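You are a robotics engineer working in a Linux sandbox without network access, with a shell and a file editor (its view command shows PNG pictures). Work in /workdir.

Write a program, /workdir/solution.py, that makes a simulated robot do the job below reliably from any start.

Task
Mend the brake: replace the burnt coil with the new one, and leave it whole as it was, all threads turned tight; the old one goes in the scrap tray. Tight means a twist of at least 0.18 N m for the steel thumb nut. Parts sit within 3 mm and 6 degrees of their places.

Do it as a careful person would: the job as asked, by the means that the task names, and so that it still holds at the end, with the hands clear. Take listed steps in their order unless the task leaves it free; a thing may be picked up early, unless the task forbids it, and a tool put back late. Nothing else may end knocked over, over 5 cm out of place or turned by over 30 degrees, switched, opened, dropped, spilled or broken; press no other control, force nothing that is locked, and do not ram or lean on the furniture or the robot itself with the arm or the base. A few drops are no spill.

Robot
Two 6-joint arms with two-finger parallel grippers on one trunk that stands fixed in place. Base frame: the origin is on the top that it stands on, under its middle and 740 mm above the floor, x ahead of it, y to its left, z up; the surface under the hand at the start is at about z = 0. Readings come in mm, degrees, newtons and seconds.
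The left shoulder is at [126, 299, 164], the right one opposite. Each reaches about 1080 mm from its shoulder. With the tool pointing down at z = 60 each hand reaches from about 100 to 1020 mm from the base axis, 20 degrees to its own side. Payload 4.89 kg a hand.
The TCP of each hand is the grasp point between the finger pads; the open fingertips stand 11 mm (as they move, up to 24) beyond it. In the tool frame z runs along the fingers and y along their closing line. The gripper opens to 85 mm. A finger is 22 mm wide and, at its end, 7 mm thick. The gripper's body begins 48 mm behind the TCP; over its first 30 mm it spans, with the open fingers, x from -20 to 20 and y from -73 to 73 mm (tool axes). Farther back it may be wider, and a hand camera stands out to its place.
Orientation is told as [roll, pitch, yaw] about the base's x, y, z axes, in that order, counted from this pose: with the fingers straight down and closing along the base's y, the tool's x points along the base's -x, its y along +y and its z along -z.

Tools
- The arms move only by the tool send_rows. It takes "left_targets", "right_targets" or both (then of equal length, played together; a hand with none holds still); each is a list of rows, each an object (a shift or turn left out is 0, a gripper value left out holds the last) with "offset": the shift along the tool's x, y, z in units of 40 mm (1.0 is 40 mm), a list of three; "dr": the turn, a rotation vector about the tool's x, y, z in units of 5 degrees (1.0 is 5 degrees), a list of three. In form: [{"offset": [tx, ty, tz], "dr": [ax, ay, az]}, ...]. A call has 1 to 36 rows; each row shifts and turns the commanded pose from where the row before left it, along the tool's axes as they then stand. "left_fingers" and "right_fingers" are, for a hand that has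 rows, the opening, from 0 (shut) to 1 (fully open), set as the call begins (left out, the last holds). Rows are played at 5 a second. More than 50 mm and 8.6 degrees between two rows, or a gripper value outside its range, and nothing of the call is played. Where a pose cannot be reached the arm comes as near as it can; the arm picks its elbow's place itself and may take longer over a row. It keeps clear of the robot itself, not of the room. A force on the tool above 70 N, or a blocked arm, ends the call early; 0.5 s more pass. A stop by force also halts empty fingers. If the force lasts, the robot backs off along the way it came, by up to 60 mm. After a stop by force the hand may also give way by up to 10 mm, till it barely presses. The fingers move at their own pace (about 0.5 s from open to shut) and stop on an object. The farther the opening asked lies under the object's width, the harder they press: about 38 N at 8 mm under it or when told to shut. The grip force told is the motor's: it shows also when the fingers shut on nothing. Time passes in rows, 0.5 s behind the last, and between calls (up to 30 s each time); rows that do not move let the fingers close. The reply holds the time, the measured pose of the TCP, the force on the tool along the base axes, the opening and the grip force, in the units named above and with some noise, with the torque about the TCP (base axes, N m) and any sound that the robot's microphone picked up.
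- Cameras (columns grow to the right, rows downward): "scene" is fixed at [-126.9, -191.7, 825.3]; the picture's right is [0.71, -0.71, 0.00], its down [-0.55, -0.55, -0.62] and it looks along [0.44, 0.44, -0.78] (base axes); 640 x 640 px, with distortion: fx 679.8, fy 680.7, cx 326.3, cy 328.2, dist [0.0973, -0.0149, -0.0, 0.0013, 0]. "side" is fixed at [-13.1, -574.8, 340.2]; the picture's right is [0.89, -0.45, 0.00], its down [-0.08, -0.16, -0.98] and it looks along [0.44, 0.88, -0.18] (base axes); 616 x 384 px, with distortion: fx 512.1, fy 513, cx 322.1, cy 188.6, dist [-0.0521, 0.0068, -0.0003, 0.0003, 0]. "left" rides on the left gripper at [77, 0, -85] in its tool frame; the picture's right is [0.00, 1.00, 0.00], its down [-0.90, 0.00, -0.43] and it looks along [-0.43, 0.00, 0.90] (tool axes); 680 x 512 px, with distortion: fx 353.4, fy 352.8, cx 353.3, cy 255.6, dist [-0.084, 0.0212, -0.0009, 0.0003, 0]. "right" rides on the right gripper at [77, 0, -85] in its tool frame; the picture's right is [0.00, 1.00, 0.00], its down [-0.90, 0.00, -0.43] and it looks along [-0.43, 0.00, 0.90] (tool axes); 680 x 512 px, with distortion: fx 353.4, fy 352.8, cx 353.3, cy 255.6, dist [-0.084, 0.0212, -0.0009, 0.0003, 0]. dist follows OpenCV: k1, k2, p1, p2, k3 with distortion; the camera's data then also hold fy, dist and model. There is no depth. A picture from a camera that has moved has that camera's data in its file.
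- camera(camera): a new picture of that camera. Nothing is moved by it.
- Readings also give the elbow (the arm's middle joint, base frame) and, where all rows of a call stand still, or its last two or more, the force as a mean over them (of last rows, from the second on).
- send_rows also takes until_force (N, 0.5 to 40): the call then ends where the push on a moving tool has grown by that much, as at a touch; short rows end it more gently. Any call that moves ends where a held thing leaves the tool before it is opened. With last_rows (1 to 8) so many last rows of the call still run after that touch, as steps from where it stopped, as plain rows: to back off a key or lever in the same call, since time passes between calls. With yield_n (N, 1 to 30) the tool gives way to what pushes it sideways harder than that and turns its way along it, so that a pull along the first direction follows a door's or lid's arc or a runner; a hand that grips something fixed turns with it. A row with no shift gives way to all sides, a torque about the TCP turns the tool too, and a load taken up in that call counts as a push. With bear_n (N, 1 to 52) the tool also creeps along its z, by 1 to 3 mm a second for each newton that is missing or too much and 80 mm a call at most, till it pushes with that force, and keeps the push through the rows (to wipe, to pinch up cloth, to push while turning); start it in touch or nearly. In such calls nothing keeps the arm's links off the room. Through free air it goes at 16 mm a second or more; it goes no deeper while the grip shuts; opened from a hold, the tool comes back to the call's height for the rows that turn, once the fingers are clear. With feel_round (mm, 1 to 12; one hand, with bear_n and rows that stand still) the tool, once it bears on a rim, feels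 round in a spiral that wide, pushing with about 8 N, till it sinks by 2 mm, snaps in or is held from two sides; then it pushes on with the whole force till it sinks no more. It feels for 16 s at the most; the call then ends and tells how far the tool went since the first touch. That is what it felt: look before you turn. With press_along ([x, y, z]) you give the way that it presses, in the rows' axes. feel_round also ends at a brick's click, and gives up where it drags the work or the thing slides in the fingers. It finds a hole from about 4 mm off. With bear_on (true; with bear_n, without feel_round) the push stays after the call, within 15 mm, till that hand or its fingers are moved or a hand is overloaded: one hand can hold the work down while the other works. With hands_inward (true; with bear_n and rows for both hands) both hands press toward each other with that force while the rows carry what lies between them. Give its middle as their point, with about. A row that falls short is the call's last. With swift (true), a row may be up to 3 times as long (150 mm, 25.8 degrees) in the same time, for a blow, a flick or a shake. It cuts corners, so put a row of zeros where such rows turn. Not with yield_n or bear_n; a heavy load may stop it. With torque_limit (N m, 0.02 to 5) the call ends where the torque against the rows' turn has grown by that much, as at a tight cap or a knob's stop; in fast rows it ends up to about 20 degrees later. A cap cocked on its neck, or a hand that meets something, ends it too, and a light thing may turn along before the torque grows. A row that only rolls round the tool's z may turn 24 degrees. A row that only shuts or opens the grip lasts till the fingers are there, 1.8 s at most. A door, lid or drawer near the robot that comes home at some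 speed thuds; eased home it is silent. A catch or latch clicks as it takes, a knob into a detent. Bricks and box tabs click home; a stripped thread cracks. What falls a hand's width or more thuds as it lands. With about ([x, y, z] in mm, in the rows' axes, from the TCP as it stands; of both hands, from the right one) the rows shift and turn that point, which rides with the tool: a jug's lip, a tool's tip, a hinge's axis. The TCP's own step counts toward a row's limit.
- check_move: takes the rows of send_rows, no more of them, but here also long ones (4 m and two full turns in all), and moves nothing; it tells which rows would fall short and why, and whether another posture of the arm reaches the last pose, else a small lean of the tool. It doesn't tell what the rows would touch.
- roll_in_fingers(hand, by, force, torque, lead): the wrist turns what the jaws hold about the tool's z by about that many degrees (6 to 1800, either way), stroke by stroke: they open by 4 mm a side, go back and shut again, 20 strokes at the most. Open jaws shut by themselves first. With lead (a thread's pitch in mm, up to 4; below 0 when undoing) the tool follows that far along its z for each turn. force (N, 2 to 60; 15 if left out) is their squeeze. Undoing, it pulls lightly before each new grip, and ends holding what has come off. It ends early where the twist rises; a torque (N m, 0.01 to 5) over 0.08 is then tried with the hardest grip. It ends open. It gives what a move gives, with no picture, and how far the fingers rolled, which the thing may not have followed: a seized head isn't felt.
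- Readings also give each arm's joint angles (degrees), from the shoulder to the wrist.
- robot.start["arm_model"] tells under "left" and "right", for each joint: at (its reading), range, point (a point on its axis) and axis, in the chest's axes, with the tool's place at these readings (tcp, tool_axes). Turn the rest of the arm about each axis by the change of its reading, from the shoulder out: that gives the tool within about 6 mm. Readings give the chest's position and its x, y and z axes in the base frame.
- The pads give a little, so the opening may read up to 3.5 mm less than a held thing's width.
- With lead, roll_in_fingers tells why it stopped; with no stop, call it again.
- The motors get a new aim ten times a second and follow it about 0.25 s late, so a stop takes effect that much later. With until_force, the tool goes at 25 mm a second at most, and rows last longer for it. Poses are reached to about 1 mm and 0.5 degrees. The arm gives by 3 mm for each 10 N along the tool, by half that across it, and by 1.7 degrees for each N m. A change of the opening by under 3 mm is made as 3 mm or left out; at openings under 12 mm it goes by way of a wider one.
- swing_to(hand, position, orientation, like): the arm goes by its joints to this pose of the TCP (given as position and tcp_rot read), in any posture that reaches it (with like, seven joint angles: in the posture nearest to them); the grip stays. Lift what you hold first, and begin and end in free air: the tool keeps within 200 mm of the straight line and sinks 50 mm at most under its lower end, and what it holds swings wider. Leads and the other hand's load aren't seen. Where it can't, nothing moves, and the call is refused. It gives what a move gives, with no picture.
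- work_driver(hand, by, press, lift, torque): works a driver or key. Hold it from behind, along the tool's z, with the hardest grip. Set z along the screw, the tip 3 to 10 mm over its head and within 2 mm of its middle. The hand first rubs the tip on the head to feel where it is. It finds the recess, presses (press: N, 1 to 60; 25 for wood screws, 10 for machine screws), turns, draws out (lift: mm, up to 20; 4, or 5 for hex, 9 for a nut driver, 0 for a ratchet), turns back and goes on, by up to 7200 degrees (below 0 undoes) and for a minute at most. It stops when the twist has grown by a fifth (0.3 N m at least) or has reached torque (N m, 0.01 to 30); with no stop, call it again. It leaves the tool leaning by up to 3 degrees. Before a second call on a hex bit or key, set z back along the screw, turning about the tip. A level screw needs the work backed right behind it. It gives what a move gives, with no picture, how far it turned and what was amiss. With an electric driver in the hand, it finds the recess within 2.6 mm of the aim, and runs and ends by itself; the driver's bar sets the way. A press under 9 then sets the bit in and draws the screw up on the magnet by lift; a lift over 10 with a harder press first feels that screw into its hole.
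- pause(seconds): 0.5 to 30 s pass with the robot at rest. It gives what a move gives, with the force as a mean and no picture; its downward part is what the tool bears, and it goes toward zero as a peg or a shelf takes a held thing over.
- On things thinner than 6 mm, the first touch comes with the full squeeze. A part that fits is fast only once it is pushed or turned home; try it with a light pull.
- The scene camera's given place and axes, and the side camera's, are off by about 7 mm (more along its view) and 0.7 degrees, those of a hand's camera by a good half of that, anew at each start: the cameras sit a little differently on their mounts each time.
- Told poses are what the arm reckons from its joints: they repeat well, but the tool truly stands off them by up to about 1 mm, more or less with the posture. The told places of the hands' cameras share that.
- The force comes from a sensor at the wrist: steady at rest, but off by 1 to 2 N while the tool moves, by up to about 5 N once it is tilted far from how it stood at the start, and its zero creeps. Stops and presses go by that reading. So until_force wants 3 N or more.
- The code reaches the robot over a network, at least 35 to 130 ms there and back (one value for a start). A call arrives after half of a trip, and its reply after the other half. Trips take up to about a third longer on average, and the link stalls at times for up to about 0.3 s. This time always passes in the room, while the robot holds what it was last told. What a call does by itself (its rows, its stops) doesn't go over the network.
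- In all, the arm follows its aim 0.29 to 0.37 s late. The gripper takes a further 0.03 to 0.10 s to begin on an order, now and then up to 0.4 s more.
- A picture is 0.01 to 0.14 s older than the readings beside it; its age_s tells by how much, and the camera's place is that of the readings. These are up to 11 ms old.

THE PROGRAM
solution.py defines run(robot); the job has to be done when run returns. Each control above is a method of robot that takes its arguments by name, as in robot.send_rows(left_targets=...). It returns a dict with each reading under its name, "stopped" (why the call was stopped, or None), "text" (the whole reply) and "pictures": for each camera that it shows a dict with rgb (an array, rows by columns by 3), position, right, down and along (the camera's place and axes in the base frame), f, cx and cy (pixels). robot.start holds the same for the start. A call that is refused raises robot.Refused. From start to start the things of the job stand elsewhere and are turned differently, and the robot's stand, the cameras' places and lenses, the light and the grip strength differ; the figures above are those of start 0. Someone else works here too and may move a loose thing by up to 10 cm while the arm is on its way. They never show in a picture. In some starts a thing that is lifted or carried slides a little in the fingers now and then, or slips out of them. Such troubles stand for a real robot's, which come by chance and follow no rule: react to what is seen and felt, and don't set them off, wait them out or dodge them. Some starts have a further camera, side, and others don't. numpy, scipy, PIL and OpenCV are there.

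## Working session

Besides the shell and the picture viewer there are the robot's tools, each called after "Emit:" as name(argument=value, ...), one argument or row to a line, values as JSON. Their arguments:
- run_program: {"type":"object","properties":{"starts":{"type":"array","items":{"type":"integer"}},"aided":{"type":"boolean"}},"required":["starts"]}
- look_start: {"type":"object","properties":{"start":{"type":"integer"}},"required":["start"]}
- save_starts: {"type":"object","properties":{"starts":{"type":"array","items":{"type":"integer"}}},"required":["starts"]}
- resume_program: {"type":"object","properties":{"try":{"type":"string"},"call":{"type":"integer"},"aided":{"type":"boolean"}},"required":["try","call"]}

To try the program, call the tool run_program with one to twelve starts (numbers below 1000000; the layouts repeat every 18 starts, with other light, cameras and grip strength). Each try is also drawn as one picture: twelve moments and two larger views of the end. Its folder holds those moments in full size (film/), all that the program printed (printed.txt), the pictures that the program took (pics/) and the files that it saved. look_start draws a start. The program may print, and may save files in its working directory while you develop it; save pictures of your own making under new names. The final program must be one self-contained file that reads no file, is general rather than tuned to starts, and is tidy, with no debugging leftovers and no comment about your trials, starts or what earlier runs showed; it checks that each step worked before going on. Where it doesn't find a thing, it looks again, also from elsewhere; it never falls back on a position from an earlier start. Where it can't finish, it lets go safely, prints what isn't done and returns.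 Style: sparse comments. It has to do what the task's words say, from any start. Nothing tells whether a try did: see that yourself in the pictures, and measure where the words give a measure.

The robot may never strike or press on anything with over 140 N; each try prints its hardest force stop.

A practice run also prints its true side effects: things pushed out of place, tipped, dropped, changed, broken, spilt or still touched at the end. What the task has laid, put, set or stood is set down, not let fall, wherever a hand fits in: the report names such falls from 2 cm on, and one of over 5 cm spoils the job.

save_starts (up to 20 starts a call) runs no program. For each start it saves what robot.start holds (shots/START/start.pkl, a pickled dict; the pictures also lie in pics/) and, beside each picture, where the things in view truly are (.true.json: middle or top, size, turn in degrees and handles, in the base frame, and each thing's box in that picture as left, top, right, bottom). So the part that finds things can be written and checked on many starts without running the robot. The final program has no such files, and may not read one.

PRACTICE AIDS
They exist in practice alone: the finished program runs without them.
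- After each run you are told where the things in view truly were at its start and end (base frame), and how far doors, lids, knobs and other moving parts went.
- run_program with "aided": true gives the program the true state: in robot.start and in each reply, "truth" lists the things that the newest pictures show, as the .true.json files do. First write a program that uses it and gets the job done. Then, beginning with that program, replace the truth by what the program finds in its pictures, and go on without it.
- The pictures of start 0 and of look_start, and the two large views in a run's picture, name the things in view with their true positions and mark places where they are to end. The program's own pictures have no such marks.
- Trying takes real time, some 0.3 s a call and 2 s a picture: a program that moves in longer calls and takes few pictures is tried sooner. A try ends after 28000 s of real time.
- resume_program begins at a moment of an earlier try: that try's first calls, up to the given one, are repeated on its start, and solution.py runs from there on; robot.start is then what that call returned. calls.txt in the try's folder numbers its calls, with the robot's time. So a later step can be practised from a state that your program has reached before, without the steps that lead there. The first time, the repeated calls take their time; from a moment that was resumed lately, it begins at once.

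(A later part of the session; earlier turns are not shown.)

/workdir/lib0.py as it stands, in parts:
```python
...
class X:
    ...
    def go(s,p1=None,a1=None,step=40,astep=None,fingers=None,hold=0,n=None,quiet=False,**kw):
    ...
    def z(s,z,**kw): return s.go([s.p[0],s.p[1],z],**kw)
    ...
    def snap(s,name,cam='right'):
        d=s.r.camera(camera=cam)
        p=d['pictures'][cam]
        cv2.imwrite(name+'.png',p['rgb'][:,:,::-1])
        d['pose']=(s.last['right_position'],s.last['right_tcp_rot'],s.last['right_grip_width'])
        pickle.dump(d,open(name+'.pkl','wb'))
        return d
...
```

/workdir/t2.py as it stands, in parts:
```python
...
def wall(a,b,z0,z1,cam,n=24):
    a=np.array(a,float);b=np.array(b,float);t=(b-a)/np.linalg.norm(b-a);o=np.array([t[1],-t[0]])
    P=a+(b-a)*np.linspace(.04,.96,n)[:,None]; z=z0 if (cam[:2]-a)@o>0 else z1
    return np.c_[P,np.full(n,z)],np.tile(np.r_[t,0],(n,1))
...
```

Emit:
run_program(
  starts=[0,6],
  aided=true,
)

```text
start 0: the program ran to its end; ended at 137 s after 60 calls; force stops 0; side effects: none; picture: runs/009_start0/film.png
truly, at the start (base frame, mm): spool brake body middle [225.0, 200.0, 43.0], turned -90.0 degrees; new coil middle [303.0, 309.0, 15.0], turned -17.0 degrees; steel coil shell middle [225.0, 200.0, 37.0], turned -90.0 degrees; lined brake disc middle [225.0, 200.0, 60.0], turned -90.0 degrees; orange brake bridge middle [225.0, 200.0, 73.0], turned -90.0 degrees; steel thumb nut middle [225.0, 255.0, 86.0], turned -90.0 degrees; steel thumb nut middle [225.0, 145.0, 86.0], turned -90.0 degrees; scrap tray top [209.0, -18.0, 4.0], turned -94.0 degrees; leaflet middle [513.0, 74.0, 133.0], turned -96.0 degrees; scrap tray middle [209.0, -18.0, 14.0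], turned -94.0 degrees
truly, at the end (base frame, mm): spool brake body middle [225.0, 200.0, 43.0], turned -90.0 degrees; new coil middle [303.0, 309.0, 15.0], turned -17.0 degrees; steel coil shell middle [225.0, 200.0, 37.0], turned -90.0 degrees; lined brake disc middle [225.0, 200.0, 60.0], turned -90.0 degrees; orange brake bridge middle [225.0, 200.0, 73.0], turned -90.0 degrees; steel thumb nut middle [225.0, 255.0, 86.0], turned -81.0 degrees; steel thumb nut middle [225.0, 145.0, 86.0], turned -90.0 degrees; scrap tray top [209.0, -18.0, 4.0], turned -94.0 degrees; scrap tray middle [209.0, -18.0, 14.0], turned -94.0 degrees; leaflet middle [513.0, 74.0, 133.0], turned -96.0 degrees
   13.6 [224.2, 247.4, 118.1] [0.0, -0.1, 156.8] F [-1.9, -6.9, 30.9] T [-0.09, 0.12, -0.01] w 0.0 27.9 
0.06 57.8 0.01 [-85.0] stopped in row 35 (right hand): the torque grew by the amount asked; the commanded pose is now the measured one
0.1 36.0 0.01 [-85.0] []
0.14 36.0 0.01 [-85.0] []
0.18 36.0 0.01 [-86.0] []
0.22 36.0 0.01 [-85.0] []
0.26 36.0 0.03 [-86.0] []
0.3 36.0 0.01 [-85.0] []
0.35 36.0 0.01 [-84.0] []
0.4 36.0 0.02 [-83.0] []
0.5 36.0 0.01 [-82.0] []
   128.6 [232.8, 252.3, 145.5] [0.0, 0.0, -18.5] F [-0.3, 0.0, 0.0] T [-0.01, -0.04, 0.01] w 0.0 30.6 
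131.9 ['fingers rolled: 0.0', 'strokes: 0', 'stopped: the jaws are shut, and hold nothing'] [-90.0]
134.2 ['fingers rolled: 0.0', 'strokes: 0', 'stopped: the jaws are shut, and hold nothing'] [-90.0]
136.6 ['fingers rolled: 0.0', 'strokes: 0', 'stopped: the jaws are shut, and hold nothing'] [-90.0]

start 6: the program ran to its end; ended at 129 s after 60 calls; force stops 0; side effects: none; picture: runs/009_start6/film.png
truly, at the start (base frame, mm): spool brake body middle [225.0, 150.0, 43.0], turned -90.0 degrees; new coil middle [213.0, 296.0, 15.0], turned 19.0 degrees; steel coil shell middle [225.0, 150.0, 37.0], turned -90.0 degrees; lined brake disc middle [225.0, 150.0, 60.0], turned -90.0 degrees; orange brake bridge middle [225.0, 150.0, 73.0], turned -90.0 degrees; steel thumb nut middle [225.0, 205.0, 86.0], turned -90.0 degrees; steel thumb nut middle [225.0, 95.0, 86.0], turned -90.0 degrees; scrap tray top [323.0, -54.0, 4.0], turned -59.0 degrees; scrap tray middle [323.0, -54.0, 14.0], turned -59.0 degrees; leaflet middle [592.0, 201.0, 133.0], turned -107.0 degrees
truly, at the end (base frame, mm): spool brake body middle [225.0, 150.0, 43.0], turned -90.0 degrees; new coil middle [213.0, 296.0, 15.0], turned 19.0 degrees; steel coil shell middle [225.0, 150.0, 37.0], turned -90.0 degrees; lined brake disc middle [225.0, 150.0, 60.0], turned -90.0 degrees; orange brake bridge middle [225.0, 150.0, 73.0], turned -90.0 degrees; steel thumb nut middle [225.0, 205.0, 86.0], turned -108.0 degrees; steel thumb nut middle [225.0, 95.0, 86.0], turned -110.0 degrees; scrap tray top [323.0, -54.0, 4.0], turned -59.0 degrees; scrap tray middle [323.0, -54.0, 14.0], turned -59.0 degrees; leaflet middle [592.0, 201.0, 133.0], turned -107.0 degrees
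   12.9 [225.2, 204.6, 104.6] [0.1, 0.0, -179.9] F [0.3, -0.5, 0.4] T [-0.13, 0.06, -0.01] w 26.4 37.3 
0.06 31.9 -0.06 [-82.0] stopped in row 33 (right hand): the torque grew by the amount asked; the commanded pose is now the measured one
0.1 5.4 -0.09 [-87.0] stopped in row 7 (right hand): the torque grew by the amount asked; the commanded pose is now the measured one
0.14 3.7 -0.08 [-91.0] stopped in row 5 (right hand): the torque grew by the amount asked; the commanded pose is now the measured one
0.18 4.1 -0.07 [-95.0] stopped in row 6 (right hand): the torque grew by the amount asked; the commanded pose is now the measured one
0.22 1.7 -0.08 [-96.0] stopped in row 3 (right hand): the torque grew by the amount asked; the commanded pose is now the measured one
0.26 16.1 -0.12 [-98.0] stopped in row 18 (right hand): the torque grew by the amount asked; the commanded pose is now the measured one
0.3 3.7 -0.21 [-101.0] stopped in row 6 (right hand): the torque grew by the amount asked; the commanded pose is now the measured one
0.35 2.4 -0.03 [-102.0] stopped in row 4 (right hand): the torque grew by the amount asked; the commanded pose is now the measured one
0.4 3.4 -0.11 [-104.0] stopped in row 5 (right hand): the torque grew by the amount asked; the commanded pose is now the measured one
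0.5 36.0 0.39 [-108.0] []
   89.3 [225.0, 94.7, 104.9] [0.0, 0.2, 90.3] F [-1.4, -0.3, 0.9] T [0.15, -0.02, 0.0] w 26.4 37.0 
104.0 ['fingers rolled: 38.0', 'strokes: 2', 'stopped: the twist at the wrist rose to the torque asked for'] [-99.0]
118.3 ['fingers rolled: 20.0', 'strokes: 2', 'stopped: the twist at the wrist rose to the torque asked for'] [-106.0]
129.0 ['fingers rolled: 180.0', 'strokes: 2'] [-110.0]
```

```bash
cd /workdir; head -9 runs/009_start0/calls.txt; sed -i 's/e\[:150\]/e[:400]/' lib0.py; cat lib0.py > solution.py; cat >> solution.py <<'E'
def run(robot):
    x=X(robot)
    x.last=d=robot.swing_to(hand='left',position=[250,790,540],orientation=[0,0,60]); print(d['left_joint angles'])
    x.go([300,100,300]);x.go([225,200,150]); x.snap('t')
    d=x.go([225,255,150],180,fingers=40); print(d['right_joint angles']); x.snap('s','scene'); x.z(104.5)
E
```

```text
1 2.9 s swing_to
2 4.2 s send_rows
3 6.0 s send_rows
4 6.1 s camera
5 11.1 s send_rows
6 12.2 s send_rows
7 13.6 s send_rows
8 14.8 s send_rows
9 16.6 s send_rows
```

Emit:
run_program(
  starts=[0],
)

```text
start 0: the program ran to its end; ended at 12 s after 7 calls; force stops 0; side effects: none; picture: runs/010_start0/film.png
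truly, at the start (base frame, mm): spool brake body middle [225.0, 200.0, 43.0], turned -90.0 degrees; new coil middle [303.0, 309.0, 15.0], turned -17.0 degrees; steel coil shell middle [225.0, 200.0, 37.0], turned -90.0 degrees; lined brake disc middle [225.0, 200.0, 60.0], turned -90.0 degrees; orange brake bridge middle [225.0, 200.0, 73.0], turned -90.0 degrees; steel thumb nut middle [225.0, 255.0, 86.0], turned -90.0 degrees; steel thumb nut middle [225.0, 145.0, 86.0], turned -90.0 degrees; scrap tray top [209.0, -18.0, 4.0], turned -94.0 degrees; leaflet middle [513.0, 74.0, 133.0], turned -96.0 degrees; scrap tray middle [209.0, -18.0, 14.0], turned -94.0 degrees
truly, at the end (base frame, mm): spool brake body middle [225.0, 200.0, 43.0], turned -90.0 degrees; new coil middle [303.0, 309.0, 15.0], turned -17.0 degrees; steel coil shell middle [225.0, 200.0, 37.0], turned -90.0 degrees; lined brake disc middle [225.0, 200.0, 60.0], turned -90.0 degrees; orange brake bridge middle [225.0, 200.0, 73.0], turned -90.0 degrees; steel thumb nut middle [225.0, 255.0, 86.0], turned -90.0 degrees; steel thumb nut middle [225.0, 145.0, 86.0], turned -90.0 degrees; scrap tray middle [209.0, -18.0, 14.0], turned -94.0 degrees; leaflet middle [513.0, 74.0, 133.0], turned -96.0 degrees
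[-81.6, -6.2, 0.0, 66.3, 60.0, 89.9, -21.6]
   4.2 [299.8, 100.0, 299.9] [0.0, -0.2, -0.1] F [0.1, -0.1, 0.1] T [0.01, 0.02, 0.01] w 85.3 0.1 
   6.0 [224.6, 199.7, 149.8] [-0.1, -0.1, -0.1] F [0.6, -0.8, 0.5] T [0.12, 0.09, 0.01] w 85.3 0.0 
   11.0 [224.3, 247.5, 150.0] [0.1, -0.2, 156.6] F [-0.1, -0.1, -0.6] T [0.0, -0.03, 0.0] w 40.3 0.1 ['right hand out of reach, approached as far as the arm can: row 21 (row 21: the arm would meet the other arm; short by 2.0 mm and 8.0 degrees)']
[64.9, 29.5, 0.0, 81.8, 111.2, 89.8, -91.7]
   12.3 [224.2, 247.7, 104.8] [0.1, -0.1, 156.5] F [0.3, 0.1, -0.4] T [-0.03, 0.05, 0.02] w 40.3 0.2
```

```bash
cd /workdir
mkdir -p src; cat > src/1_arm.py <<'E'
"""Replace the burnt coil of the spool brake, working with the right arm and its hand camera."""
import cv2
import numpy as np
from scipy.optimize import least_squares
from scipy.spatial.transform import Rotation

FULL_OPEN = 85.0
DOWN = np.diag([-1.0, 1.0, -1.0])
UP = np.array([0.0, 0.0, 1.0])


class Trouble(Exception):
    """A step did not work."""


class Dropped(Trouble):
    """The held part has left the fingers."""


def tool_axes(angles):
    return Rotation.from_euler("xyz", angles, degrees=True).as_matrix() @ DOWN


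def turned(yaw):
    c, s = np.cos(np.radians(yaw)), np.sin(np.radians(yaw))
    return np.array([[c, -s, 0.0], [s, c, 0.0], [0.0, 0.0, 1.0]])


def upright(yaw):
    return np.array([0.0, 0.0, yaw])


def at_height(point, z):
    return np.array([point[0], point[1], z], float)


def gap(a, b):
    return float(np.hypot(a[0] - b[0], a[1] - b[1]))


def wrap(angle, period=360.0):
    return (angle + period / 2) % period - period / 2


def tip_reach(width):
    """How far the fingertips stand beyond the TCP at this opening."""
    return 24.2 - 57.1 * (1 - np.cos(np.arcsin(width / 114.2 - 0.103)))


class Pose:
    def __init__(self, place, axes=np.eye(3)):
        self.place, self.axes = np.array(place, float), np.array(axes, float)

    def __matmul__(self, other):
        return Pose(self.apply(other.place), self.axes @ other.axes)

    def apply(self, points):
        return np.asarray(points, float) @ self.axes.T + self.place

    def inverse(self):
        return Pose(-self.axes.T @ self.place, self.axes.T)

    def nudged(self, change):
        """Shifted (mm) and turned about its origin (degrees), both along the outer axes."""
        turn = cv2.Rodrigues(np.radians(np.asarray(change[3:], float)))[0]
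        return Pose(self.place + change[:3], turn @ self.axes)

    @property
    def yaw(self):
        return float(np.degrees(np.arctan2(self.axes[1, 0], self.axes[0, 0])))

    @property
    def tilt(self):
        return float(np.degrees(np.arccos(np.clip(self.axes[2, 2], -1, 1))))


class Arm:
    """One arm. Rows add to the commanded pose, which is kept here with an unwrapped yaw."""

    def __init__(self, robot, hand):
        self.robot, self.hand, self.state = robot, hand, robot.start
        model = robot.start["arm_model"][hand]
        self.foot = np.array(model["point"][0][:2]) + robot.start["chest position"][:2]
        self.sense = np.sign(model["axis"][0][2])
        self.sync()

    def read(self, name):
        return np.array(self.state[f"{self.hand}_{name}"], float)

    @property
    def width(self):
        return float(self.read("grip_width"))

    @property
    def pose(self):
        return Pose(self.read("position"), tool_axes(self.read("tcp_rot")))

    @property
    def yaw(self):
        return self.angles[2]

    @property
    def heading(self):
        """The yaw at which the wrist is in the middle of its range."""
        return self.sense * self.read("joint angles")[0]

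    def sync(self):
        self.place, self.angles = self.read("position"), self.read("tcp_rot")
        rough = self.heading - self.sense * self.read("joint angles")[6]
        self.angles[2] = rough + wrap(self.angles[2] - rough)
        self.doubt = 1.0

    @staticmethod
    def rows(start, end, step, turn):
        shift, swing = end[0] - start[0], end[1] - start[1]
        count = max(1, int(np.ceil(max(np.linalg.norm(shift) / step, np.linalg.norm(swing) / turn))))
        axes = [tool_axes(start[1] + swing * k / count) for k in range(count + 1)]
        return [{"offset": (a.T @ shift / count / 40).tolist(),
                 "dr": (Rotation.from_matrix(a.T @ b).as_rotvec(degrees=True) / 5).tolist()}
                for a, b in zip(axes, axes[1:])]

    def reaches(self, *stops):
        """Whether the arm can go through these (place, angles) in turn."""
        path = [(self.place, self.angles)] + [(np.array(p, float), np.array(a, float)) for p, a in stops]
        rows = [row for a, b in zip(path, path[1:]) for row in self.rows(a, b, 120, 30)]
        try:
            reply = self.robot.check_move(**{f"{self.hand}_targets": rows[:36]})
        except self.robot.Refused:
            return False
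        return "every row is in reach" in reply["text"]

    def attempt(self, place=None, angles=None, step=40, turn=8, width=None, rest=0, **feel):
        """Moves in a straight line. Returns None, or what ended the move early."""
        start = (self.place.copy(), self.angles.copy())
        end = (start[0] if place is None else np.array(place, float),
               start[1] if angles is None else np.array(angles, float))
        rows = self.rows(start, end, step, turn) + [{}] * rest
        if width is not None:
            feel[f"{self.hand}_fingers"] = float(np.clip(width / FULL_OPEN, 0, 1))
        for first in range(0, len(rows), 36):
            self.state = self.robot.send_rows(**{f"{self.hand}_targets": rows[first:first + 36]}, **feel)
            cause = self.cause()
            if cause == "touch" and np.any(end[0] != start[0]):
                line = end[0] - start[0]
                part = np.clip((self.read("position") - start[0]) @ line / (line @ line), 0, 1)
                self.place, self.angles = start[0] + part * line, start[1] + part * (end[1] - start[1])
            elif cause:
                self.sync()
            if cause:
                return cause
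        self.place, self.angles = end[0].copy(), end[1].copy()
        if np.linalg.norm(end[0] - start[0]) > 15:
            self.refine()
        return None

    def refine(self):
        """Each longer move tells a little more of where the commanded pose lies."""
        error = self.read("position") - self.place
        if np.linalg.norm(error) > 3:
            self.sync()
            return
        gain = self.doubt / (self.doubt + 1)
        self.place[:2] += gain * error[:2]
        self.doubt = self.doubt * (1 - gain) + 0.003

    def cause(self):
        stopped = self.state["stopped"] or ""
        if "as much as was asked" in stopped:
            return "touch"
        if "torque grew" in stopped:
            return "twist"
        if stopped:
            return stopped
        return "out of reach" if "out of reach" in self.state["text"] else None

    def move(self, place=None, angles=None, **how):
        cause = self.attempt(place, angles, **how)
        if cause:
            raise Trouble(f"a move of the {self.hand} arm ended early ({cause})")

    def fingers(self, width):
        self.attempt(width=width)

    def swing(self, place, yaw):
        self.state = self.robot.swing_to(hand=self.hand, position=[float(v) for v in place],
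                                         orientation=[0.0, 0.0, float(wrap(yaw))])
        self.sync()

    def roll(self, by, torque):
        self.state = self.robot.roll_in_fingers(hand=self.hand, by=by, force=30, torque=torque, lead=1.0)
        self.sync()
        return "rose to the torque asked" in self.state["text"]


E
cat > src/2_vision.py <<'E'
def arc(x, y, z, radius, count, span=(0, 360)):
    """Points of a level circle, each with its outward normal."""
    a = np.radians(span[0] + (span[1] - span[0]) * (np.arange(count) + 0.5) / count)
    normal = np.c_[np.cos(a), np.sin(a), 0 * a]
    return np.c_[normal * radius + [x, y, z], normal]


def line(a, b, z, count):
    """Points of a level line whose outside lies to its right, each with that normal."""
    a, b = np.array(a, float), np.array(b, float)
    along = (b - a) / np.linalg.norm(b - a)
    points = a + (b - a) * np.linspace(0, 1, count)[:, None]
    return np.c_[points, np.full(count, z), np.tile([along[1], -along[0], 0], (count, 1))]


def oblong(half_x, half_y, z, count):
    x, y = half_x - 4, half_y - 4
    return np.vstack([line((-x, -half_y), (x, -half_y), z, count), line((half_x, -y), (half_x, y), z, count),
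                      line((x, half_y), (-x, half_y), z, count), line((-half_x, y), (-half_x, -y), z, count)])


class Shape:
    """The edges of a part: the outline of its top, holes in it, and the foot of its wall."""

    def __init__(self, height, outline, holes, face=None, crease=True):
        self.height, self.outline, self.holes, self.face, self.crease = height, outline, holes, face, crease

    def edges(self, camera, foot=True):
        """Points and tangents that show from this place, in the part's frame."""
        facing = ((camera - self.outline[:, :3]) * self.outline[:, 3:]).sum(1) > 0
        low = self.outline[facing] * [1, 1, 0, 1, 1, 1]
        top = self.outline if self.crease else self.outline[~facing]
        curves = np.vstack([top, self.holes] + ([low] if foot or not self.crease else []))
        return curves[:, :3], np.cross(UP, curves[:, 3:])

    def corners(self):
        return np.vstack([self.outline[:, :3], self.outline[:, :3] * [1, 1, 0]])


def ring(radius, bore, height):
    return Shape(height, arc(0, 0, height, radius, 48), arc(0, 0, height, bore, 24 if bore < 20 else 48),
                 arc(0, 0, height, (radius + bore) / 2, 24)[:, :3])


STUD_X, STUD_TOP, PIN_TOP = 55.0, 86.0, 74.0
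NUT = ring(13.1, 3.4, 16)
DISC = ring(26.9, 5.0, 12)
SHELL = ring(28.4, 24.8, 34)
COIL = ring(24.1, 10.4, 30)
BRIDGE = Shape(
    10,
    np.vstack([arc(55, 0, 10, 12, 20, (-115, 115)), arc(-55, 0, 10, 12, 20, (65, 295))]
              + [line((x - 16, -9.6), (x + 16, -9.6), 10, 10) for x in (-27.5, 27.5)]
              + [line((x + 16, 9.6), (x - 16, 9.6), 10, 10) for x in (-27.5, 27.5)]),
    np.vstack([arc(-55, 0, 10, 4.3, 16), arc(0, 0, 10, 4.7, 16), arc(55, 0, 10, 4.3, 16)]),
    np.vstack([line((12, 0), (42, 0), 10, 10), line((-12, 0), (-42, 0), 10, 10)])[:, :3], crease=False)
SCREWS = [arc(x, y, 10.5, r, n) for x in (-87, 87) for y in (-47, 47) for r, n in ((4.8, 14), (2.4, 10))]
PLATE = Shape(7.5, oblong(94.9, 54.9, 7.5, 16), np.vstack(SCREWS), crease=False)
BRAKE = Shape(7.5, PLATE.outline,
              np.vstack(SCREWS + [arc(x, 0, 94, r, n) for x in (-STUD_X, STUD_X) for r, n in ((13.1, 40), (3.3, 20))]),
              crease=False)

# Rough tests on colours that are scaled so that the bench reads BENCH.
BENCH = np.array([52.0, 100.0, 68.0])
COLOURS = {
    "bench": lambda r, g, b: (g > 1.4 * r) & (g > 1.18 * b) & (g > 38),
    "orange": lambda r, g, b: (r > 1.5 * g) & (g > 1.5 * b) & (r > 95),
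    "red": lambda r, g, b: (r > 2.2 * g) & (b > 0.7 * g) & (r > 60),
    "white": lambda r, g, b: (g > 115) & (r > 0.85 * g) & (b > 0.7 * g) & (r < 1.3 * g),
    "brown": lambda r, g, b: (r > 1.25 * g) & (g > 1.2 * b) & (r < 190),
    "burnt": lambda r, g, b: (r > 0.95 * g) & (g < 100) & (r < 1.9 * g) & (b > 0.6 * g),
    "steel": lambda r, g, b: (r > 0.72 * g) & (r < 1.25 * g) & (b > 0.75 * g) & (g > 35),
}


def sample(image, pixels):
    flat = np.ascontiguousarray(pixels, np.float32).reshape(-1, 1, 2)
    parts = [cv2.remap(image, flat[k:k + 30000], None, cv2.INTER_LINEAR) for k in range(0, len(flat), 30000)]
    return np.concatenate(parts).reshape(pixels.shape[:-1] + image.shape[2:])


class View:
    """A picture of a hand camera; `error` is how the camera sits off its told place."""

    def __init__(self, picture, tool, width, error):
        self.lens = picture
        axes = Rotation.from_matrix(np.array([picture["right"], picture["down"], picture["along"]]).T)
        self.told, self.tool = Pose(picture["position"], axes.as_matrix()), tool
        self.correct(error)
        self.hidden = np.ones(picture["rgb"].shape[:2], np.uint8)
        self.hidden[4:-4, 4:-4] = 0
        tip = tip_reach(width)
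        for side in (-1, 1):
            for xs, ys, zs in (((-13, 13), (width / 2 - 1, width / 2 + 11), (-30, tip + 1)),
                               ((-19, 19), (width / 2, width / 2 + 36), (-45, tip - 40)),
                               ((-21, 21), (0, 60), (-55, -45))):
                self.hide(tool.apply([(x, side * y, z) for x in xs for y in ys for z in zs]))
        raw = cv2.GaussianBlur(picture["rgb"].astype(np.float32), (0, 0), 0.8)
        green = (raw[..., 1] > 1.25 * raw[..., 0]) & (raw[..., 1] > 1.1 * raw[..., 2]) & (self.hidden == 0)
        gain = BENCH / np.median(raw[green], axis=0) if green.mean() > 0.03 else np.ones(3)
        self.image = raw * gain.astype(np.float32)
        self.dx = cv2.Sobel(self.image, -1, 1, 0, ksize=3) / 8
        self.dy = cv2.Sobel(self.image, -1, 0, 1, ksize=3) / 8
        field = np.dstack([(self.dx ** 2 - self.dy ** 2).sum(2), 2 * (self.dx * self.dy).sum(2)])
        field /= np.linalg.norm(field, axis=2, keepdims=True) + 16
        self.field = cv2.GaussianBlur(field, (0, 0), 0.8)

    def correct(self, error):
        self.camera = self.told @ Pose(np.zeros(3)).nudged(error)

    def hide(self, points):
        cv2.fillConvexPoly(self.hidden, cv2.convexHull(self.project(points).astype(np.int32)), 1)

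    def project(self, points):
        q = (np.asarray(points, float) - self.camera.place) @ self.camera.axes
        depth = np.maximum(q[..., 2], 1.0)
        x, y = np.clip(q[..., 0] / depth, -2, 2), np.clip(q[..., 1] / depth, -2, 2)
        k1, k2, p1, p2, k3 = self.lens["dist"]
        r2 = x * x + y * y
        k = 1 + r2 * (k1 + r2 * (k2 + r2 * k3))
        return np.stack([self.lens["f"] * (x * k + 2 * p1 * x * y + p2 * (r2 + 2 * x * x)) + self.lens["cx"],
                         self.lens["fy"] * (y * k + p1 * (r2 + 2 * y * y) + 2 * p2 * x * y) + self.lens["cy"]], -1)

    def shows(self, pixels):
        return sample((1 - self.hidden).astype(np.float32), pixels) > 0.99

    def has_colour(self, colour, points):
        """For each point: whether it has that colour, and whether it is in view."""
        pixels = self.project(points)
        seen = self.shows(pixels)
        return COLOURS[colour](*np.moveaxis(sample(self.image, pixels), -1, 0)) & seen, seen

    def colour_share(self, colour, points):
        match, seen = self.has_colour(colour, points)
        return match.sum(-1) / np.maximum(seen.sum(-1), 0.5 * seen.shape[-1])

    def normals(self, points, tangents):
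        pixels = self.project(points)
        along = self.project(points + 0.1 * tangents) - pixels
        along /= np.linalg.norm(along, axis=-1, keepdims=True) + 1e-9
        return pixels, np.stack([along[..., 1], -along[..., 0]], -1)

    def agreement(self, points, tangents):
        """How well the picture's edges run along these curves, from about 0 to 1."""
        pixels, n = self.normals(points, tangents)
        field, seen = sample(self.field, pixels), self.shows(pixels)
        votes = field[..., 0] * (n[..., 0] ** 2 - n[..., 1] ** 2) + field[..., 1] * 2 * n[..., 0] * n[..., 1]
        return (votes * seen).sum(-1) / np.maximum(seen.sum(-1), 0.7 * seen.shape[-1])

    def trace(self, points, tangents, reach):
        """The nearest strong edge across each curve point: its pixel, normal and weight."""
        pixels, n = self.normals(points, tangents)
        steps = np.arange(-reach, reach + 0.01, 0.5)
        across = pixels[:, None] + steps[:, None] * n[:, None]
        slope = np.linalg.norm(sample(self.dx, across) * n[:, None, :1] + sample(self.dy, across) * n[:, None, 1:], axis=2)
        peaks = np.zeros(slope.shape, bool)
        peaks[:, 1:-1] = (slope[:, 1:-1] >= slope[:, 2:]) & (slope[:, 1:-1] > slope[:, :-2])
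        i = np.arange(len(pixels))
        k = np.argmax(peaks * slope * np.exp(-0.5 * (steps / reach) ** 2), 1).clip(1, len(steps) - 2)
        before, here, after = slope[i, k - 1], slope[i, k], slope[i, k + 1]
        offset = steps[k] + 0.25 * np.clip((before - after) / np.minimum(before - 2 * here + after, -1e-6), -2, 2)
        weight = peaks[i, k] * (here > 3) * self.shows(pixels) * np.minimum(here / 10, 1)
        return pixels + offset[:, None] * n, n, weight

    def curves(self, shape, pose, foot=True):
        points, tangents = shape.edges(pose.inverse().apply(self.camera.place), foot)
        return pose.apply(points), tangents @ pose.axes.T

    def score(self, shape, pose):
        return float(self.agreement(*self.curves(shape, pose, foot=False)))


def fit(views, shape, pose, freedom, error=None, reaches=(4, 3, 2, 1.5)):
    """Draws a part's pose onto the edges in the views; given `error`, the camera's seat as well."""
    spread = np.r_[freedom, [] if error is None else [5, 5, 8, 0.7, 0.7, 0.7]] + 1e-4
    x = np.r_[np.zeros(6), [] if error is None else error]

    def placed(x):
        if error is not None:
            for view in views:
                view.correct(x[6:])
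        return pose.nudged(x[:6])

    for reach in reaches:
        now, found = placed(x), []
        for view in views:
            points, tangents = view.curves(shape, now)
            found.append((view, now.inverse().apply(points), *view.trace(points, tangents, reach)))

        def misses(u):
            now = placed(u * spread)
            off = np.concatenate([((view.project(now.apply(points)) - pixels) * n).sum(1) * weight
                                  for view, points, pixels, n, weight in found]) / (reach / 4)
            return np.r_[np.sign(off) * np.sqrt(np.log1p(off ** 2)) * 0.5, u]

        x = least_squares(misses, x / spread, diff_step=None, max_nfev=6).x * spread
    return placed(x) if error is None else (placed(x), x[6:])


def grid(centre, reach, pitch, z):
    steps = np.arange(-reach, reach + 0.01, pitch)
    x, y = np.meshgrid(centre[0] + steps, centre[1] + steps, indexing="ij")
    return np.dstack([x, y, np.full_like(x, z)])


def best_shifts(view, shape, pose, shifts, count=1):
    """The shifts of the pose, well apart, at which the part's edges agree best with the view."""
    points, tangents = view.curves(shape, pose, foot=False)
    scores = np.concatenate([view.agreement(points + shifts[k:k + 2000, None], tangents)
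                             for k in range(0, len(shifts), 2000)])
    found = []
    while len(found) < count and scores.max() > -1:
        k = np.argmax(scores)
        found.append((float(scores[k]), Pose(pose.place + shifts[k], pose.axes)))
        scores[np.linalg.norm(shifts - shifts[k], axis=1) < 6] = -1
    return found


def patches(view, colour, z, centre, reach, least):
    """Patches of one colour on a level plane, as (middle, length, width, direction), largest first."""
    plane = grid(centre, reach, 1.5, z)
    mask = view.has_colour(colour, plane)[0].astype(np.uint8)
    mask = cv2.morphologyEx(mask, cv2.MORPH_CLOSE, np.ones((3, 3), np.uint8))
    count, labels, stats, _ = cv2.connectedComponentsWithStats(cv2.morphologyEx(mask, cv2.MORPH_OPEN, np.ones((2, 2), np.uint8)))
    found = []
    for k in sorted(range(1, count), key=lambda k: -stats[k, cv2.CC_STAT_AREA]):
        if stats[k, cv2.CC_STAT_AREA] * 1.5 ** 2 > least:
            middle, (a, b), direction = cv2.minAreaRect(plane[labels == k][:, :2].astype(np.float32))
            found.append((np.array(middle), max(a, b), min(a, b), wrap(direction + (90 if b > a else 0), 180)))
    return found


def find_ring(view, shape, colour, z, centre, reach):
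    """Round parts that stand at height z, as (score, pose), best first."""
    pitch = max(0.8, (view.camera.place[2] - z - shape.height) / view.lens["f"] * 1.5)
    places = grid(centre, reach, pitch, z).reshape(-1, 3)
    for probe in (shape.face[::8], shape.face[::2]):
        if len(places):
            places = places[view.colour_share(colour, places[:, None] + probe) > 0.45]
    if not len(places):
        return []
    found = []
    for score, pose in best_shifts(view, shape, Pose(at_height(centre, z)), places - at_height(centre, z), 5):
        if score > 0.3:
            pose = fit([view], shape, pose, [3, 3, 0, 0, 0, 0], reaches=(2.5, 1.5))
            if view.colour_share(colour, pose.apply(shape.face)) > 0.6:
                found.append((view.score(shape, pose), pose))
    return sorted(found, key=lambda item: -item[0])


def find_long(view, shape, z, top, centre, reach, slack):
    """The bridge, or the brake that bears it, as (score, pose), best first."""
    found = []
    for middle, length, width, direction in patches(view, "orange", top, centre, reach, 600)[:4]:
        if length < 55 or length > 190:
            continue
        along = turned(direction)
        spare = slack + max(0.0, 134 - length) / 2
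        shifts = np.array([along @ (u, v, 0) for u in np.arange(-spare, spare, 1.25) for v in np.arange(-slack, slack, 1.25)])
        trials = [best_shifts(view, shape, Pose(at_height(middle, z), turned(direction + turn)), shifts)[0]
                  for turn in np.arange(-7.5, 7.6, 1.5)]
        pose = fit([view], shape, max(trials, key=lambda item: item[0])[1], [3, 3, 0, 0, 0, 2])
        found.append((view.score(shape, pose), pose))
    return sorted(found, key=lambda item: -item[0])


E
cat > src/dev_hooks.py <<'E'


import pickle as _pk
np.set_printoptions(precision=2, suppress=True, linewidth=200)
def _save(name, reply, arm, hand='right'):
    p = dict(reply['pictures'][hand]); p['rgb'] = cv2.imencode('.png', p['rgb'][:, :, ::-1])[1]
    _pk.dump(dict(pic=p, place=arm.pose.place, axes=arm.pose.axes, width=arm.width, truth=reply.get('truth')), open(name + '.pkl', 'wb'))
E
cat > src/t_survey.py <<'E'
def run(robot):
    L, R = Arm(robot, 'left'), Arm(robot, 'right')
    for P, yaw in (([480,560,480],0),([250,790,540],60),([-50,800,560],120),([-292,652,560],165)): L.swing(P, yaw)
    T = {}
    def snap(n):
        d = robot.camera(camera='right'); _save(n, d, R)
        for q in d['truth']:
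            if 'centre' in q: T[q['name']] = q
    R.move(at_height(R.place, 360)); R.move([300, -120, 320], [0, 25, 0], rest=2); snap('s0'); R.move([300, 250, 320], rest=2); snap('s1')
    b = T['spool brake body']['centre']
    R.move([b[0], b[1], 170], [0, 25, 0], rest=2); snap('c0')
    for k, yaw in enumerate((-90, 0, 90, 180)):
        c = R.attempt([b[0], b[1], 150], upright(yaw), rest=2); snap(f'c{k+1}')
        if c: print(yaw, c)
    R.move(angles=upright(90))
    for n, z in (('new coil', 27), ('scrap tray', 31)):
        p = T[n]['centre']
        print(n, p, ''.join('Y' if R.reaches((at_height(p, 135), upright(y)), (at_height(p, z), upright(y))) else '.' for y in range(-90, 181, 30)), end=' ')
E
cat src/1_arm.py src/2_vision.py src/dev_hooks.py src/t_survey.py > solution.py; python3 -c "import solution"
```

```text
(no output)
```

Emit:
run_program(
  starts=[0,1,2,3,4,9,11,13,14,16],
  aided=true,
)

```text
start 0: the program ran to its end; ended at 37 s after 40 calls; force stops 0; side effects: none; picture: runs/011_start0/film.png
truly, at the start (base frame, mm): spool brake body middle [225.0, 200.0, 43.0], turned -90.0 degrees; new coil middle [303.0, 309.0, 15.0], turned -17.0 degrees; steel coil shell middle [225.0, 200.0, 37.0], turned -90.0 degrees; lined brake disc middle [225.0, 200.0, 60.0], turned -90.0 degrees; orange brake bridge middle [225.0, 200.0, 73.0], turned -90.0 degrees; steel thumb nut middle [225.0, 255.0, 86.0], turned -90.0 degrees; steel thumb nut middle [225.0, 145.0, 86.0], turned -90.0 degrees; scrap tray top [209.0, -18.0, 4.0], turned -94.0 degrees; leaflet middle [513.0, 74.0, 133.0], turned -96.0 degrees; scrap tray middle [209.0, -18.0, 14.0], turned -94.0 degrees
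truly, at the end (base frame, mm): spool brake body middle [225.0, 200.0, 43.0], turned -90.0 degrees; new coil middle [303.0, 309.0, 15.0], turned -17.0 degrees; steel coil shell middle [225.0, 200.0, 37.0], turned -90.0 degrees; lined brake disc middle [225.0, 200.0, 60.0], turned -90.0 degrees; orange brake bridge middle [225.0, 200.0, 73.0], turned -90.0 degrees; steel thumb nut middle [225.0, 255.0, 86.0], turned -90.0 degrees; steel thumb nut middle [225.0, 145.0, 86.0], turned -90.0 degrees; scrap tray top [209.0, -18.0, 4.0], turned -94.0 degrees; scrap tray middle [209.0, -18.0, 14.0], turned -94.0 degrees; leaflet middle [513.0, 74.0, 133.0], turned -96.0 degrees
new coil [303.0, 309.0, 15.0] YYYYYYYYYY scrap tray [209.0, -18.0, 14.0] YYYYYYYYYY

start 1: the program ran to its end; ended at 35 s after 40 calls; force stops 0; side effects: none; picture: runs/011_start1/film.png
truly, at the start (base frame, mm): spool brake body middle [175.0, 100.0, 43.0], turned -90.0 degrees; new coil middle [110.0, 241.0, 15.0], turned -40.0 degrees; steel coil shell middle [175.0, 100.0, 37.0], turned -90.0 degrees; lined brake disc middle [175.0, 100.0, 60.0], turned -90.0 degrees; orange brake bridge middle [175.0, 100.0, 73.0], turned -90.0 degrees; steel thumb nut middle [175.0, 155.0, 86.0], turned -90.0 degrees; steel thumb nut middle [175.0, 45.0, 86.0], turned -90.0 degrees; scrap tray top [177.0, -201.0, 4.0], turned -113.0 degrees; leaflet middle [523.0, 187.0, 133.0], turned -81.0 degrees
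truly, at the end (base frame, mm): spool brake body middle [175.0, 100.0, 43.0], turned -90.0 degrees; new coil middle [110.0, 241.0, 15.0], turned -40.0 degrees; steel coil shell middle [175.0, 100.0, 37.0], turned -90.0 degrees; lined brake disc middle [175.0, 100.0, 60.0], turned -90.0 degrees; orange brake bridge middle [175.0, 100.0, 73.0], turned -90.0 degrees; steel thumb nut middle [175.0, 155.0, 86.0], turned -90.0 degrees; steel thumb nut middle [175.0, 45.0, 86.0], turned -90.0 degrees; scrap tray top [177.0, -201.0, 4.0], turned -113.0 degrees; scrap tray middle [177.0, -201.0, 14.0], turned -113.0 degrees; leaflet middle [523.0, 187.0, 133.0], turned -81.0 degrees
new coil [110.0, 241.0, 15.0] YYYYYYYYYY scrap tray [177.0, -201.0, 14.0] YYYYYYYYYY

start 2: the program ran to its end; ended at 32 s after 40 calls; force stops 0; side effects: none; picture: runs/011_start2/film.png
truly, at the start (base frame, mm): spool brake body middle [225.0, 50.0, 43.0], turned -90.0 degrees; new coil middle [94.0, 276.0, 15.0], turned 46.0 degrees; steel coil shell middle [225.0, 50.0, 37.0], turned -90.0 degrees; lined brake disc middle [225.0, 50.0, 60.0], turned -90.0 degrees; orange brake bridge middle [225.0, 50.0, 73.0], turned -90.0 degrees; steel thumb nut middle [225.0, 105.0, 86.0], turned -90.0 degrees; steel thumb nut middle [225.0, -5.0, 86.0], turned -90.0 degrees; scrap tray top [170.0, -148.0, 4.0], turned -80.0 degrees; leaflet middle [631.0, 43.0, 133.0], turned -96.0 degrees; scrap tray middle [170.0, -148.0, 14.0], turned -80.0 degrees
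truly, at the end (base frame, mm): spool brake body middle [225.0, 50.0, 43.0], turned -90.0 degrees; new coil middle [94.0, 276.0, 15.0], turned 46.0 degrees; steel coil shell middle [225.0, 50.0, 37.0], turned -90.0 degrees; lined brake disc middle [225.0, 50.0, 60.0], turned -90.0 degrees; orange brake bridge middle [225.0, 50.0, 73.0], turned -90.0 degrees; steel thumb nut middle [225.0, 105.0, 86.0], turned -90.0 degrees; steel thumb nut middle [225.0, -5.0, 86.0], turned -90.0 degrees; scrap tray top [170.0, -148.0, 4.0], turned -80.0 degrees; scrap tray middle [170.0, -148.0, 14.0], turned -80.0 degrees; leaflet middle [631.0, 43.0, 133.0], turned -96.0 degrees
new coil [94.0, 276.0, 15.0] ......YY.. scrap tray [170.0, -148.0, 14.0] YYYYYYYYYY

start 3: the program ran to its end; ended at 34 s after 40 calls; force stops 0; side effects: none; picture: runs/011_start3/film.png
truly, at the start (base frame, mm): spool brake body middle [275.0, 100.0, 43.0], turned -90.0 degrees; new coil middle [304.0, 238.0, 15.0], turned 22.0 degrees; steel coil shell middle [275.0, 100.0, 37.0], turned -90.0 degrees; lined brake disc middle [275.0, 100.0, 60.0], turned -90.0 degrees; orange brake bridge middle [275.0, 100.0, 73.0], turned -90.0 degrees; steel thumb nut middle [275.0, 155.0, 86.0], turned -90.0 degrees; steel thumb nut middle [275.0, 45.0, 86.0], turned -90.0 degrees; scrap tray top [225.0, -79.0, 4.0], turned -68.0 degrees; leaflet middle [587.0, 145.0, 133.0], turned -108.0 degrees
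truly, at the end (base frame, mm): spool brake body middle [275.0, 100.0, 43.0], turned -90.0 degrees; new coil middle [304.0, 238.0, 15.0], turned 22.0 degrees; steel coil shell middle [275.0, 100.0, 37.0], turned -90.0 degrees; lined brake disc middle [275.0, 100.0, 60.0], turned -90.0 degrees; orange brake bridge middle [275.0, 100.0, 73.0], turned -90.0 degrees; steel thumb nut middle [275.0, 155.0, 86.0], turned -90.0 degrees; steel thumb nut middle [275.0, 45.0, 86.0], turned -90.0 degrees; scrap tray top [225.0, -79.0, 4.0], turned -68.0 degrees; scrap tray middle [225.0, -79.0, 14.0], turned -68.0 degrees; leaflet middle [587.0, 145.0, 133.0], turned -108.0 degrees
new coil [304.0, 238.0, 15.0] YYYYYYYYYY scrap tray [225.0, -79.0, 14.0] YYYYYYYYYY

start 4: the program ran to its end; ended at 37 s after 40 calls; force stops 0; side effects: none; picture: runs/011_start4/film.png
truly, at the start (base frame, mm): spool brake body middle [225.0, 50.0, 43.0], turned -90.0 degrees; new coil middle [282.0, 265.0, 15.0], turned 91.0 degrees; steel coil shell middle [225.0, 50.0, 37.0], turned -90.0 degrees; lined brake disc middle [225.0, 50.0, 60.0], turned -90.0 degrees; orange brake bridge middle [225.0, 50.0, 73.0], turned -90.0 degrees; steel thumb nut middle [225.0, 105.0, 86.0], turned -90.0 degrees; steel thumb nut middle [225.0, -5.0, 86.0], turned -90.0 degrees; scrap tray top [163.0, -154.0, 4.0], turned -115.0 degrees; leaflet middle [536.0, 189.0, 133.0], turned -93.0 degrees
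truly, at the end (base frame, mm): spool brake body middle [225.0, 50.0, 43.0], turned -90.0 degrees; new coil middle [282.0, 265.0, 15.0], turned 91.0 degrees; steel coil shell middle [225.0, 50.0, 37.0], turned -90.0 degrees; lined brake disc middle [225.0, 50.0, 60.0], turned -90.0 degrees; orange brake bridge middle [225.0, 50.0, 73.0], turned -90.0 degrees; steel thumb nut middle [225.0, 105.0, 86.0], turned -90.0 degrees; steel thumb nut middle [225.0, -5.0, 86.0], turned -90.0 degrees; scrap tray top [163.0, -154.0, 4.0], turned -115.0 degrees; scrap tray middle [163.0, -154.0, 14.0], turned -115.0 degrees; leaflet middle [536.0, 189.0, 133.0], turned -93.0 degrees
new coil [282.0, 265.0, 15.0] YYYYYYYYYY scrap tray [163.0, -154.0, 14.0] YYYYYYYYYY

start 9: the program ran to its end; ended at 36 s after 40 calls; force stops 0; side effects: none; picture: runs/011_start9/film.png
truly, at the start (base frame, mm): spool brake body middle [225.0, 150.0, 43.0], turned -90.0 degrees; new coil middle [235.0, 308.0, 15.0], turned 45.0 degrees; steel coil shell middle [225.0, 150.0, 37.0], turned -90.0 degrees; lined brake disc middle [225.0, 150.0, 60.0], turned -90.0 degrees; orange brake bridge middle [225.0, 150.0, 73.0], turned -90.0 degrees; steel thumb nut middle [225.0, 205.0, 86.0], turned -90.0 degrees; steel thumb nut middle [225.0, 95.0, 86.0], turned -90.0 degrees; scrap tray top [174.0, -90.0, 4.0], turned -88.0 degrees; leaflet middle [514.0, 36.0, 133.0], turned -81.0 degrees
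truly, at the end (base frame, mm): spool brake body middle [225.0, 150.0, 43.0], turned -90.0 degrees; new coil middle [235.0, 308.0, 15.0], turned 45.0 degrees; steel coil shell middle [225.0, 150.0, 37.0], turned -90.0 degrees; lined brake disc middle [225.0, 150.0, 60.0], turned -90.0 degrees; orange brake bridge middle [225.0, 150.0, 73.0], turned -90.0 degrees; steel thumb nut middle [225.0, 205.0, 86.0], turned -90.0 degrees; steel thumb nut middle [225.0, 95.0, 86.0], turned -90.0 degrees; scrap tray top [174.0, -90.0, 4.0], turned -88.0 degrees; scrap tray middle [174.0, -90.0, 14.0], turned -88.0 degrees; leaflet middle [514.0, 36.0, 133.0], turned -81.0 degrees
new coil [235.0, 308.0, 15.0] YYYYYYYYYY scrap tray [174.0, -90.0, 14.0] YYYYYYYYYY

start 11: the program ran to its end; ended at 35 s after 40 calls; force stops 0; side effects: none; picture: runs/011_start11/film.png
truly, at the start (base frame, mm): spool brake body middle [225.0, 50.0, 43.0], turned -90.0 degrees; new coil middle [315.0, 104.0, 15.0], turned 54.0 degrees; steel coil shell middle [225.0, 50.0, 37.0], turned -90.0 degrees; lined brake disc middle [225.0, 50.0, 60.0], turned -90.0 degrees; orange brake bridge middle [225.0, 50.0, 73.0], turned -90.0 degrees; steel thumb nut middle [225.0, 105.0, 86.0], turned -90.0 degrees; steel thumb nut middle [225.0, -5.0, 86.0], turned -90.0 degrees; scrap tray top [149.0, -193.0, 4.0], turned -62.0 degrees; leaflet middle [562.0, -13.0, 133.0], turned -99.0 degrees
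truly, at the end (base frame, mm): spool brake body middle [225.0, 50.0, 43.0], turned -90.0 degrees; new coil middle [315.0, 104.0, 15.0], turned 54.0 degrees; steel coil shell middle [225.0, 50.0, 37.0], turned -90.0 degrees; lined brake disc middle [225.0, 50.0, 60.0], turned -90.0 degrees; orange brake bridge middle [225.0, 50.0, 73.0], turned -90.0 degrees; steel thumb nut middle [225.0, 105.0, 86.0], turned -90.0 degrees; steel thumb nut middle [225.0, -5.0, 86.0], turned -90.0 degrees; scrap tray top [149.0, -193.0, 4.0], turned -62.0 degrees; scrap tray middle [149.0, -193.0, 14.0], turned -62.0 degrees; leaflet middle [562.0, -13.0, 133.0], turned -99.0 degrees
new coil [315.0, 104.0, 15.0] YYYYYYYYYY scrap tray [149.0, -193.0, 14.0] ..........

start 13: the program ran to its end; ended at 35 s after 40 calls; force stops 0; side effects: none; picture: runs/011_start13/film.png
truly, at the start (base frame, mm): spool brake body middle [125.0, 50.0, 43.0], turned -90.0 degrees; new coil middle [116.0, 256.0, 15.0], turned 14.0 degrees; steel coil shell middle [125.0, 50.0, 37.0], turned -90.0 degrees; lined brake disc middle [125.0, 50.0, 60.0], turned -90.0 degrees; orange brake bridge middle [125.0, 50.0, 73.0], turned -90.0 degrees; steel thumb nut middle [125.0, 105.0, 86.0], turned -90.0 degrees; steel thumb nut middle [125.0, -5.0, 86.0], turned -90.0 degrees; scrap tray top [129.0, -256.0, 4.0], turned -80.0 degrees; leaflet middle [462.0, 103.0, 133.0], turned -81.0 degrees
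truly, at the end (base frame, mm): spool brake body middle [125.0, 50.0, 43.0], turned -90.0 degrees; new coil middle [116.0, 256.0, 15.0], turned 14.0 degrees; steel coil shell middle [125.0, 50.0, 37.0], turned -90.0 degrees; lined brake disc middle [125.0, 50.0, 60.0], turned -90.0 degrees; orange brake bridge middle [125.0, 50.0, 73.0], turned -90.0 degrees; steel thumb nut middle [125.0, 105.0, 86.0], turned -90.0 degrees; steel thumb nut middle [125.0, -5.0, 86.0], turned -90.0 degrees; scrap tray top [129.0, -256.0, 4.0], turned -80.0 degrees; scrap tray middle [129.0, -256.0, 14.0], turned -80.0 degrees; leaflet middle [462.0, 103.0, 133.0], turned -81.0 degrees
new coil [116.0, 256.0, 15.0] Y.Y.YYYYY. scrap tray [129.0, -256.0, 14.0] ..........

start 14: the program ran to its end; ended at 35 s after 40 calls; force stops 0; side effects: none; picture: runs/011_start14/film.png
truly, at the start (base frame, mm): spool brake body middle [275.0, 200.0, 43.0], turned -90.0 degrees; new coil middle [225.0, 430.0, 15.0], turned 80.0 degrees; steel coil shell middle [275.0, 200.0, 37.0], turned -90.0 degrees; lined brake disc middle [275.0, 200.0, 60.0], turned -90.0 degrees; orange brake bridge middle [275.0, 200.0, 73.0], turned -90.0 degrees; steel thumb nut middle [275.0, 255.0, 86.0], turned -90.0 degrees; steel thumb nut middle [275.0, 145.0, 86.0], turned -90.0 degrees; scrap tray top [264.0, -54.0, 4.0], turned -83.0 degrees; leaflet middle [659.0, 115.0, 133.0], turned -92.0 degrees; scrap tray middle [264.0, -54.0, 14.0], turned -83.0 degrees
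truly, at the end (base frame, mm): spool brake body middle [275.0, 200.0, 43.0], turned -90.0 degrees; new coil middle [225.0, 430.0, 15.0], turned 80.0 degrees; steel coil shell middle [275.0, 200.0, 37.0], turned -90.0 degrees; lined brake disc middle [275.0, 200.0, 60.0], turned -90.0 degrees; orange brake bridge middle [275.0, 200.0, 73.0], turned -90.0 degrees; steel thumb nut middle [275.0, 255.0, 86.0], turned -90.0 degrees; steel thumb nut middle [275.0, 145.0, 86.0], turned -90.0 degrees; scrap tray top [264.0, -54.0, 4.0], turned -83.0 degrees; scrap tray middle [264.0, -54.0, 14.0], turned -83.0 degrees; leaflet middle [659.0, 115.0, 133.0], turned -92.0 degrees
new coil [225.0, 430.0, 15.0] .....Y..YY scrap tray [264.0, -54.0, 14.0] YYYYYYYYYY

start 16: the program ran to its end; ended at 36 s after 40 calls; force stops 0; side effects: none; picture: runs/011_start16/film.png
truly, at the start (base frame, mm): spool brake body middle [225.0, 150.0, 43.0], turned -90.0 degrees; new coil middle [205.0, 427.0, 15.0], turned -94.0 degrees; steel coil shell middle [225.0, 150.0, 37.0], turned -90.0 degrees; lined brake disc middle [225.0, 150.0, 60.0], turned -90.0 degrees; orange brake bridge middle [225.0, 150.0, 73.0], turned -90.0 degrees; steel thumb nut middle [225.0, 205.0, 86.0], turned -90.0 degrees; steel thumb nut middle [225.0, 95.0, 86.0], turned -90.0 degrees; scrap tray top [156.0, -154.0, 4.0], turned -62.0 degrees; leaflet middle [572.0, 181.0, 133.0], turned -85.0 degrees
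truly, at the end (base frame, mm): spool brake body middle [225.0, 150.0, 43.0], turned -90.0 degrees; new coil middle [205.0, 427.0, 15.0], turned -94.0 degrees; steel coil shell middle [225.0, 150.0, 37.0], turned -90.0 degrees; lined brake disc middle [225.0, 150.0, 60.0], turned -90.0 degrees; orange brake bridge middle [225.0, 150.0, 73.0], turned -90.0 degrees; steel thumb nut middle [225.0, 205.0, 86.0], turned -90.0 degrees; steel thumb nut middle [225.0, 95.0, 86.0], turned -90.0 degrees; scrap tray top [156.0, -154.0, 4.0], turned -62.0 degrees; scrap tray middle [156.0, -154.0, 14.0], turned -62.0 degrees; leaflet middle [572.0, 181.0, 133.0], turned -85.0 degrees
new coil [205.0, 427.0, 15.0] .......... scrap tray [156.0, -154.0, 14.0] YYYYYYYYYY
```

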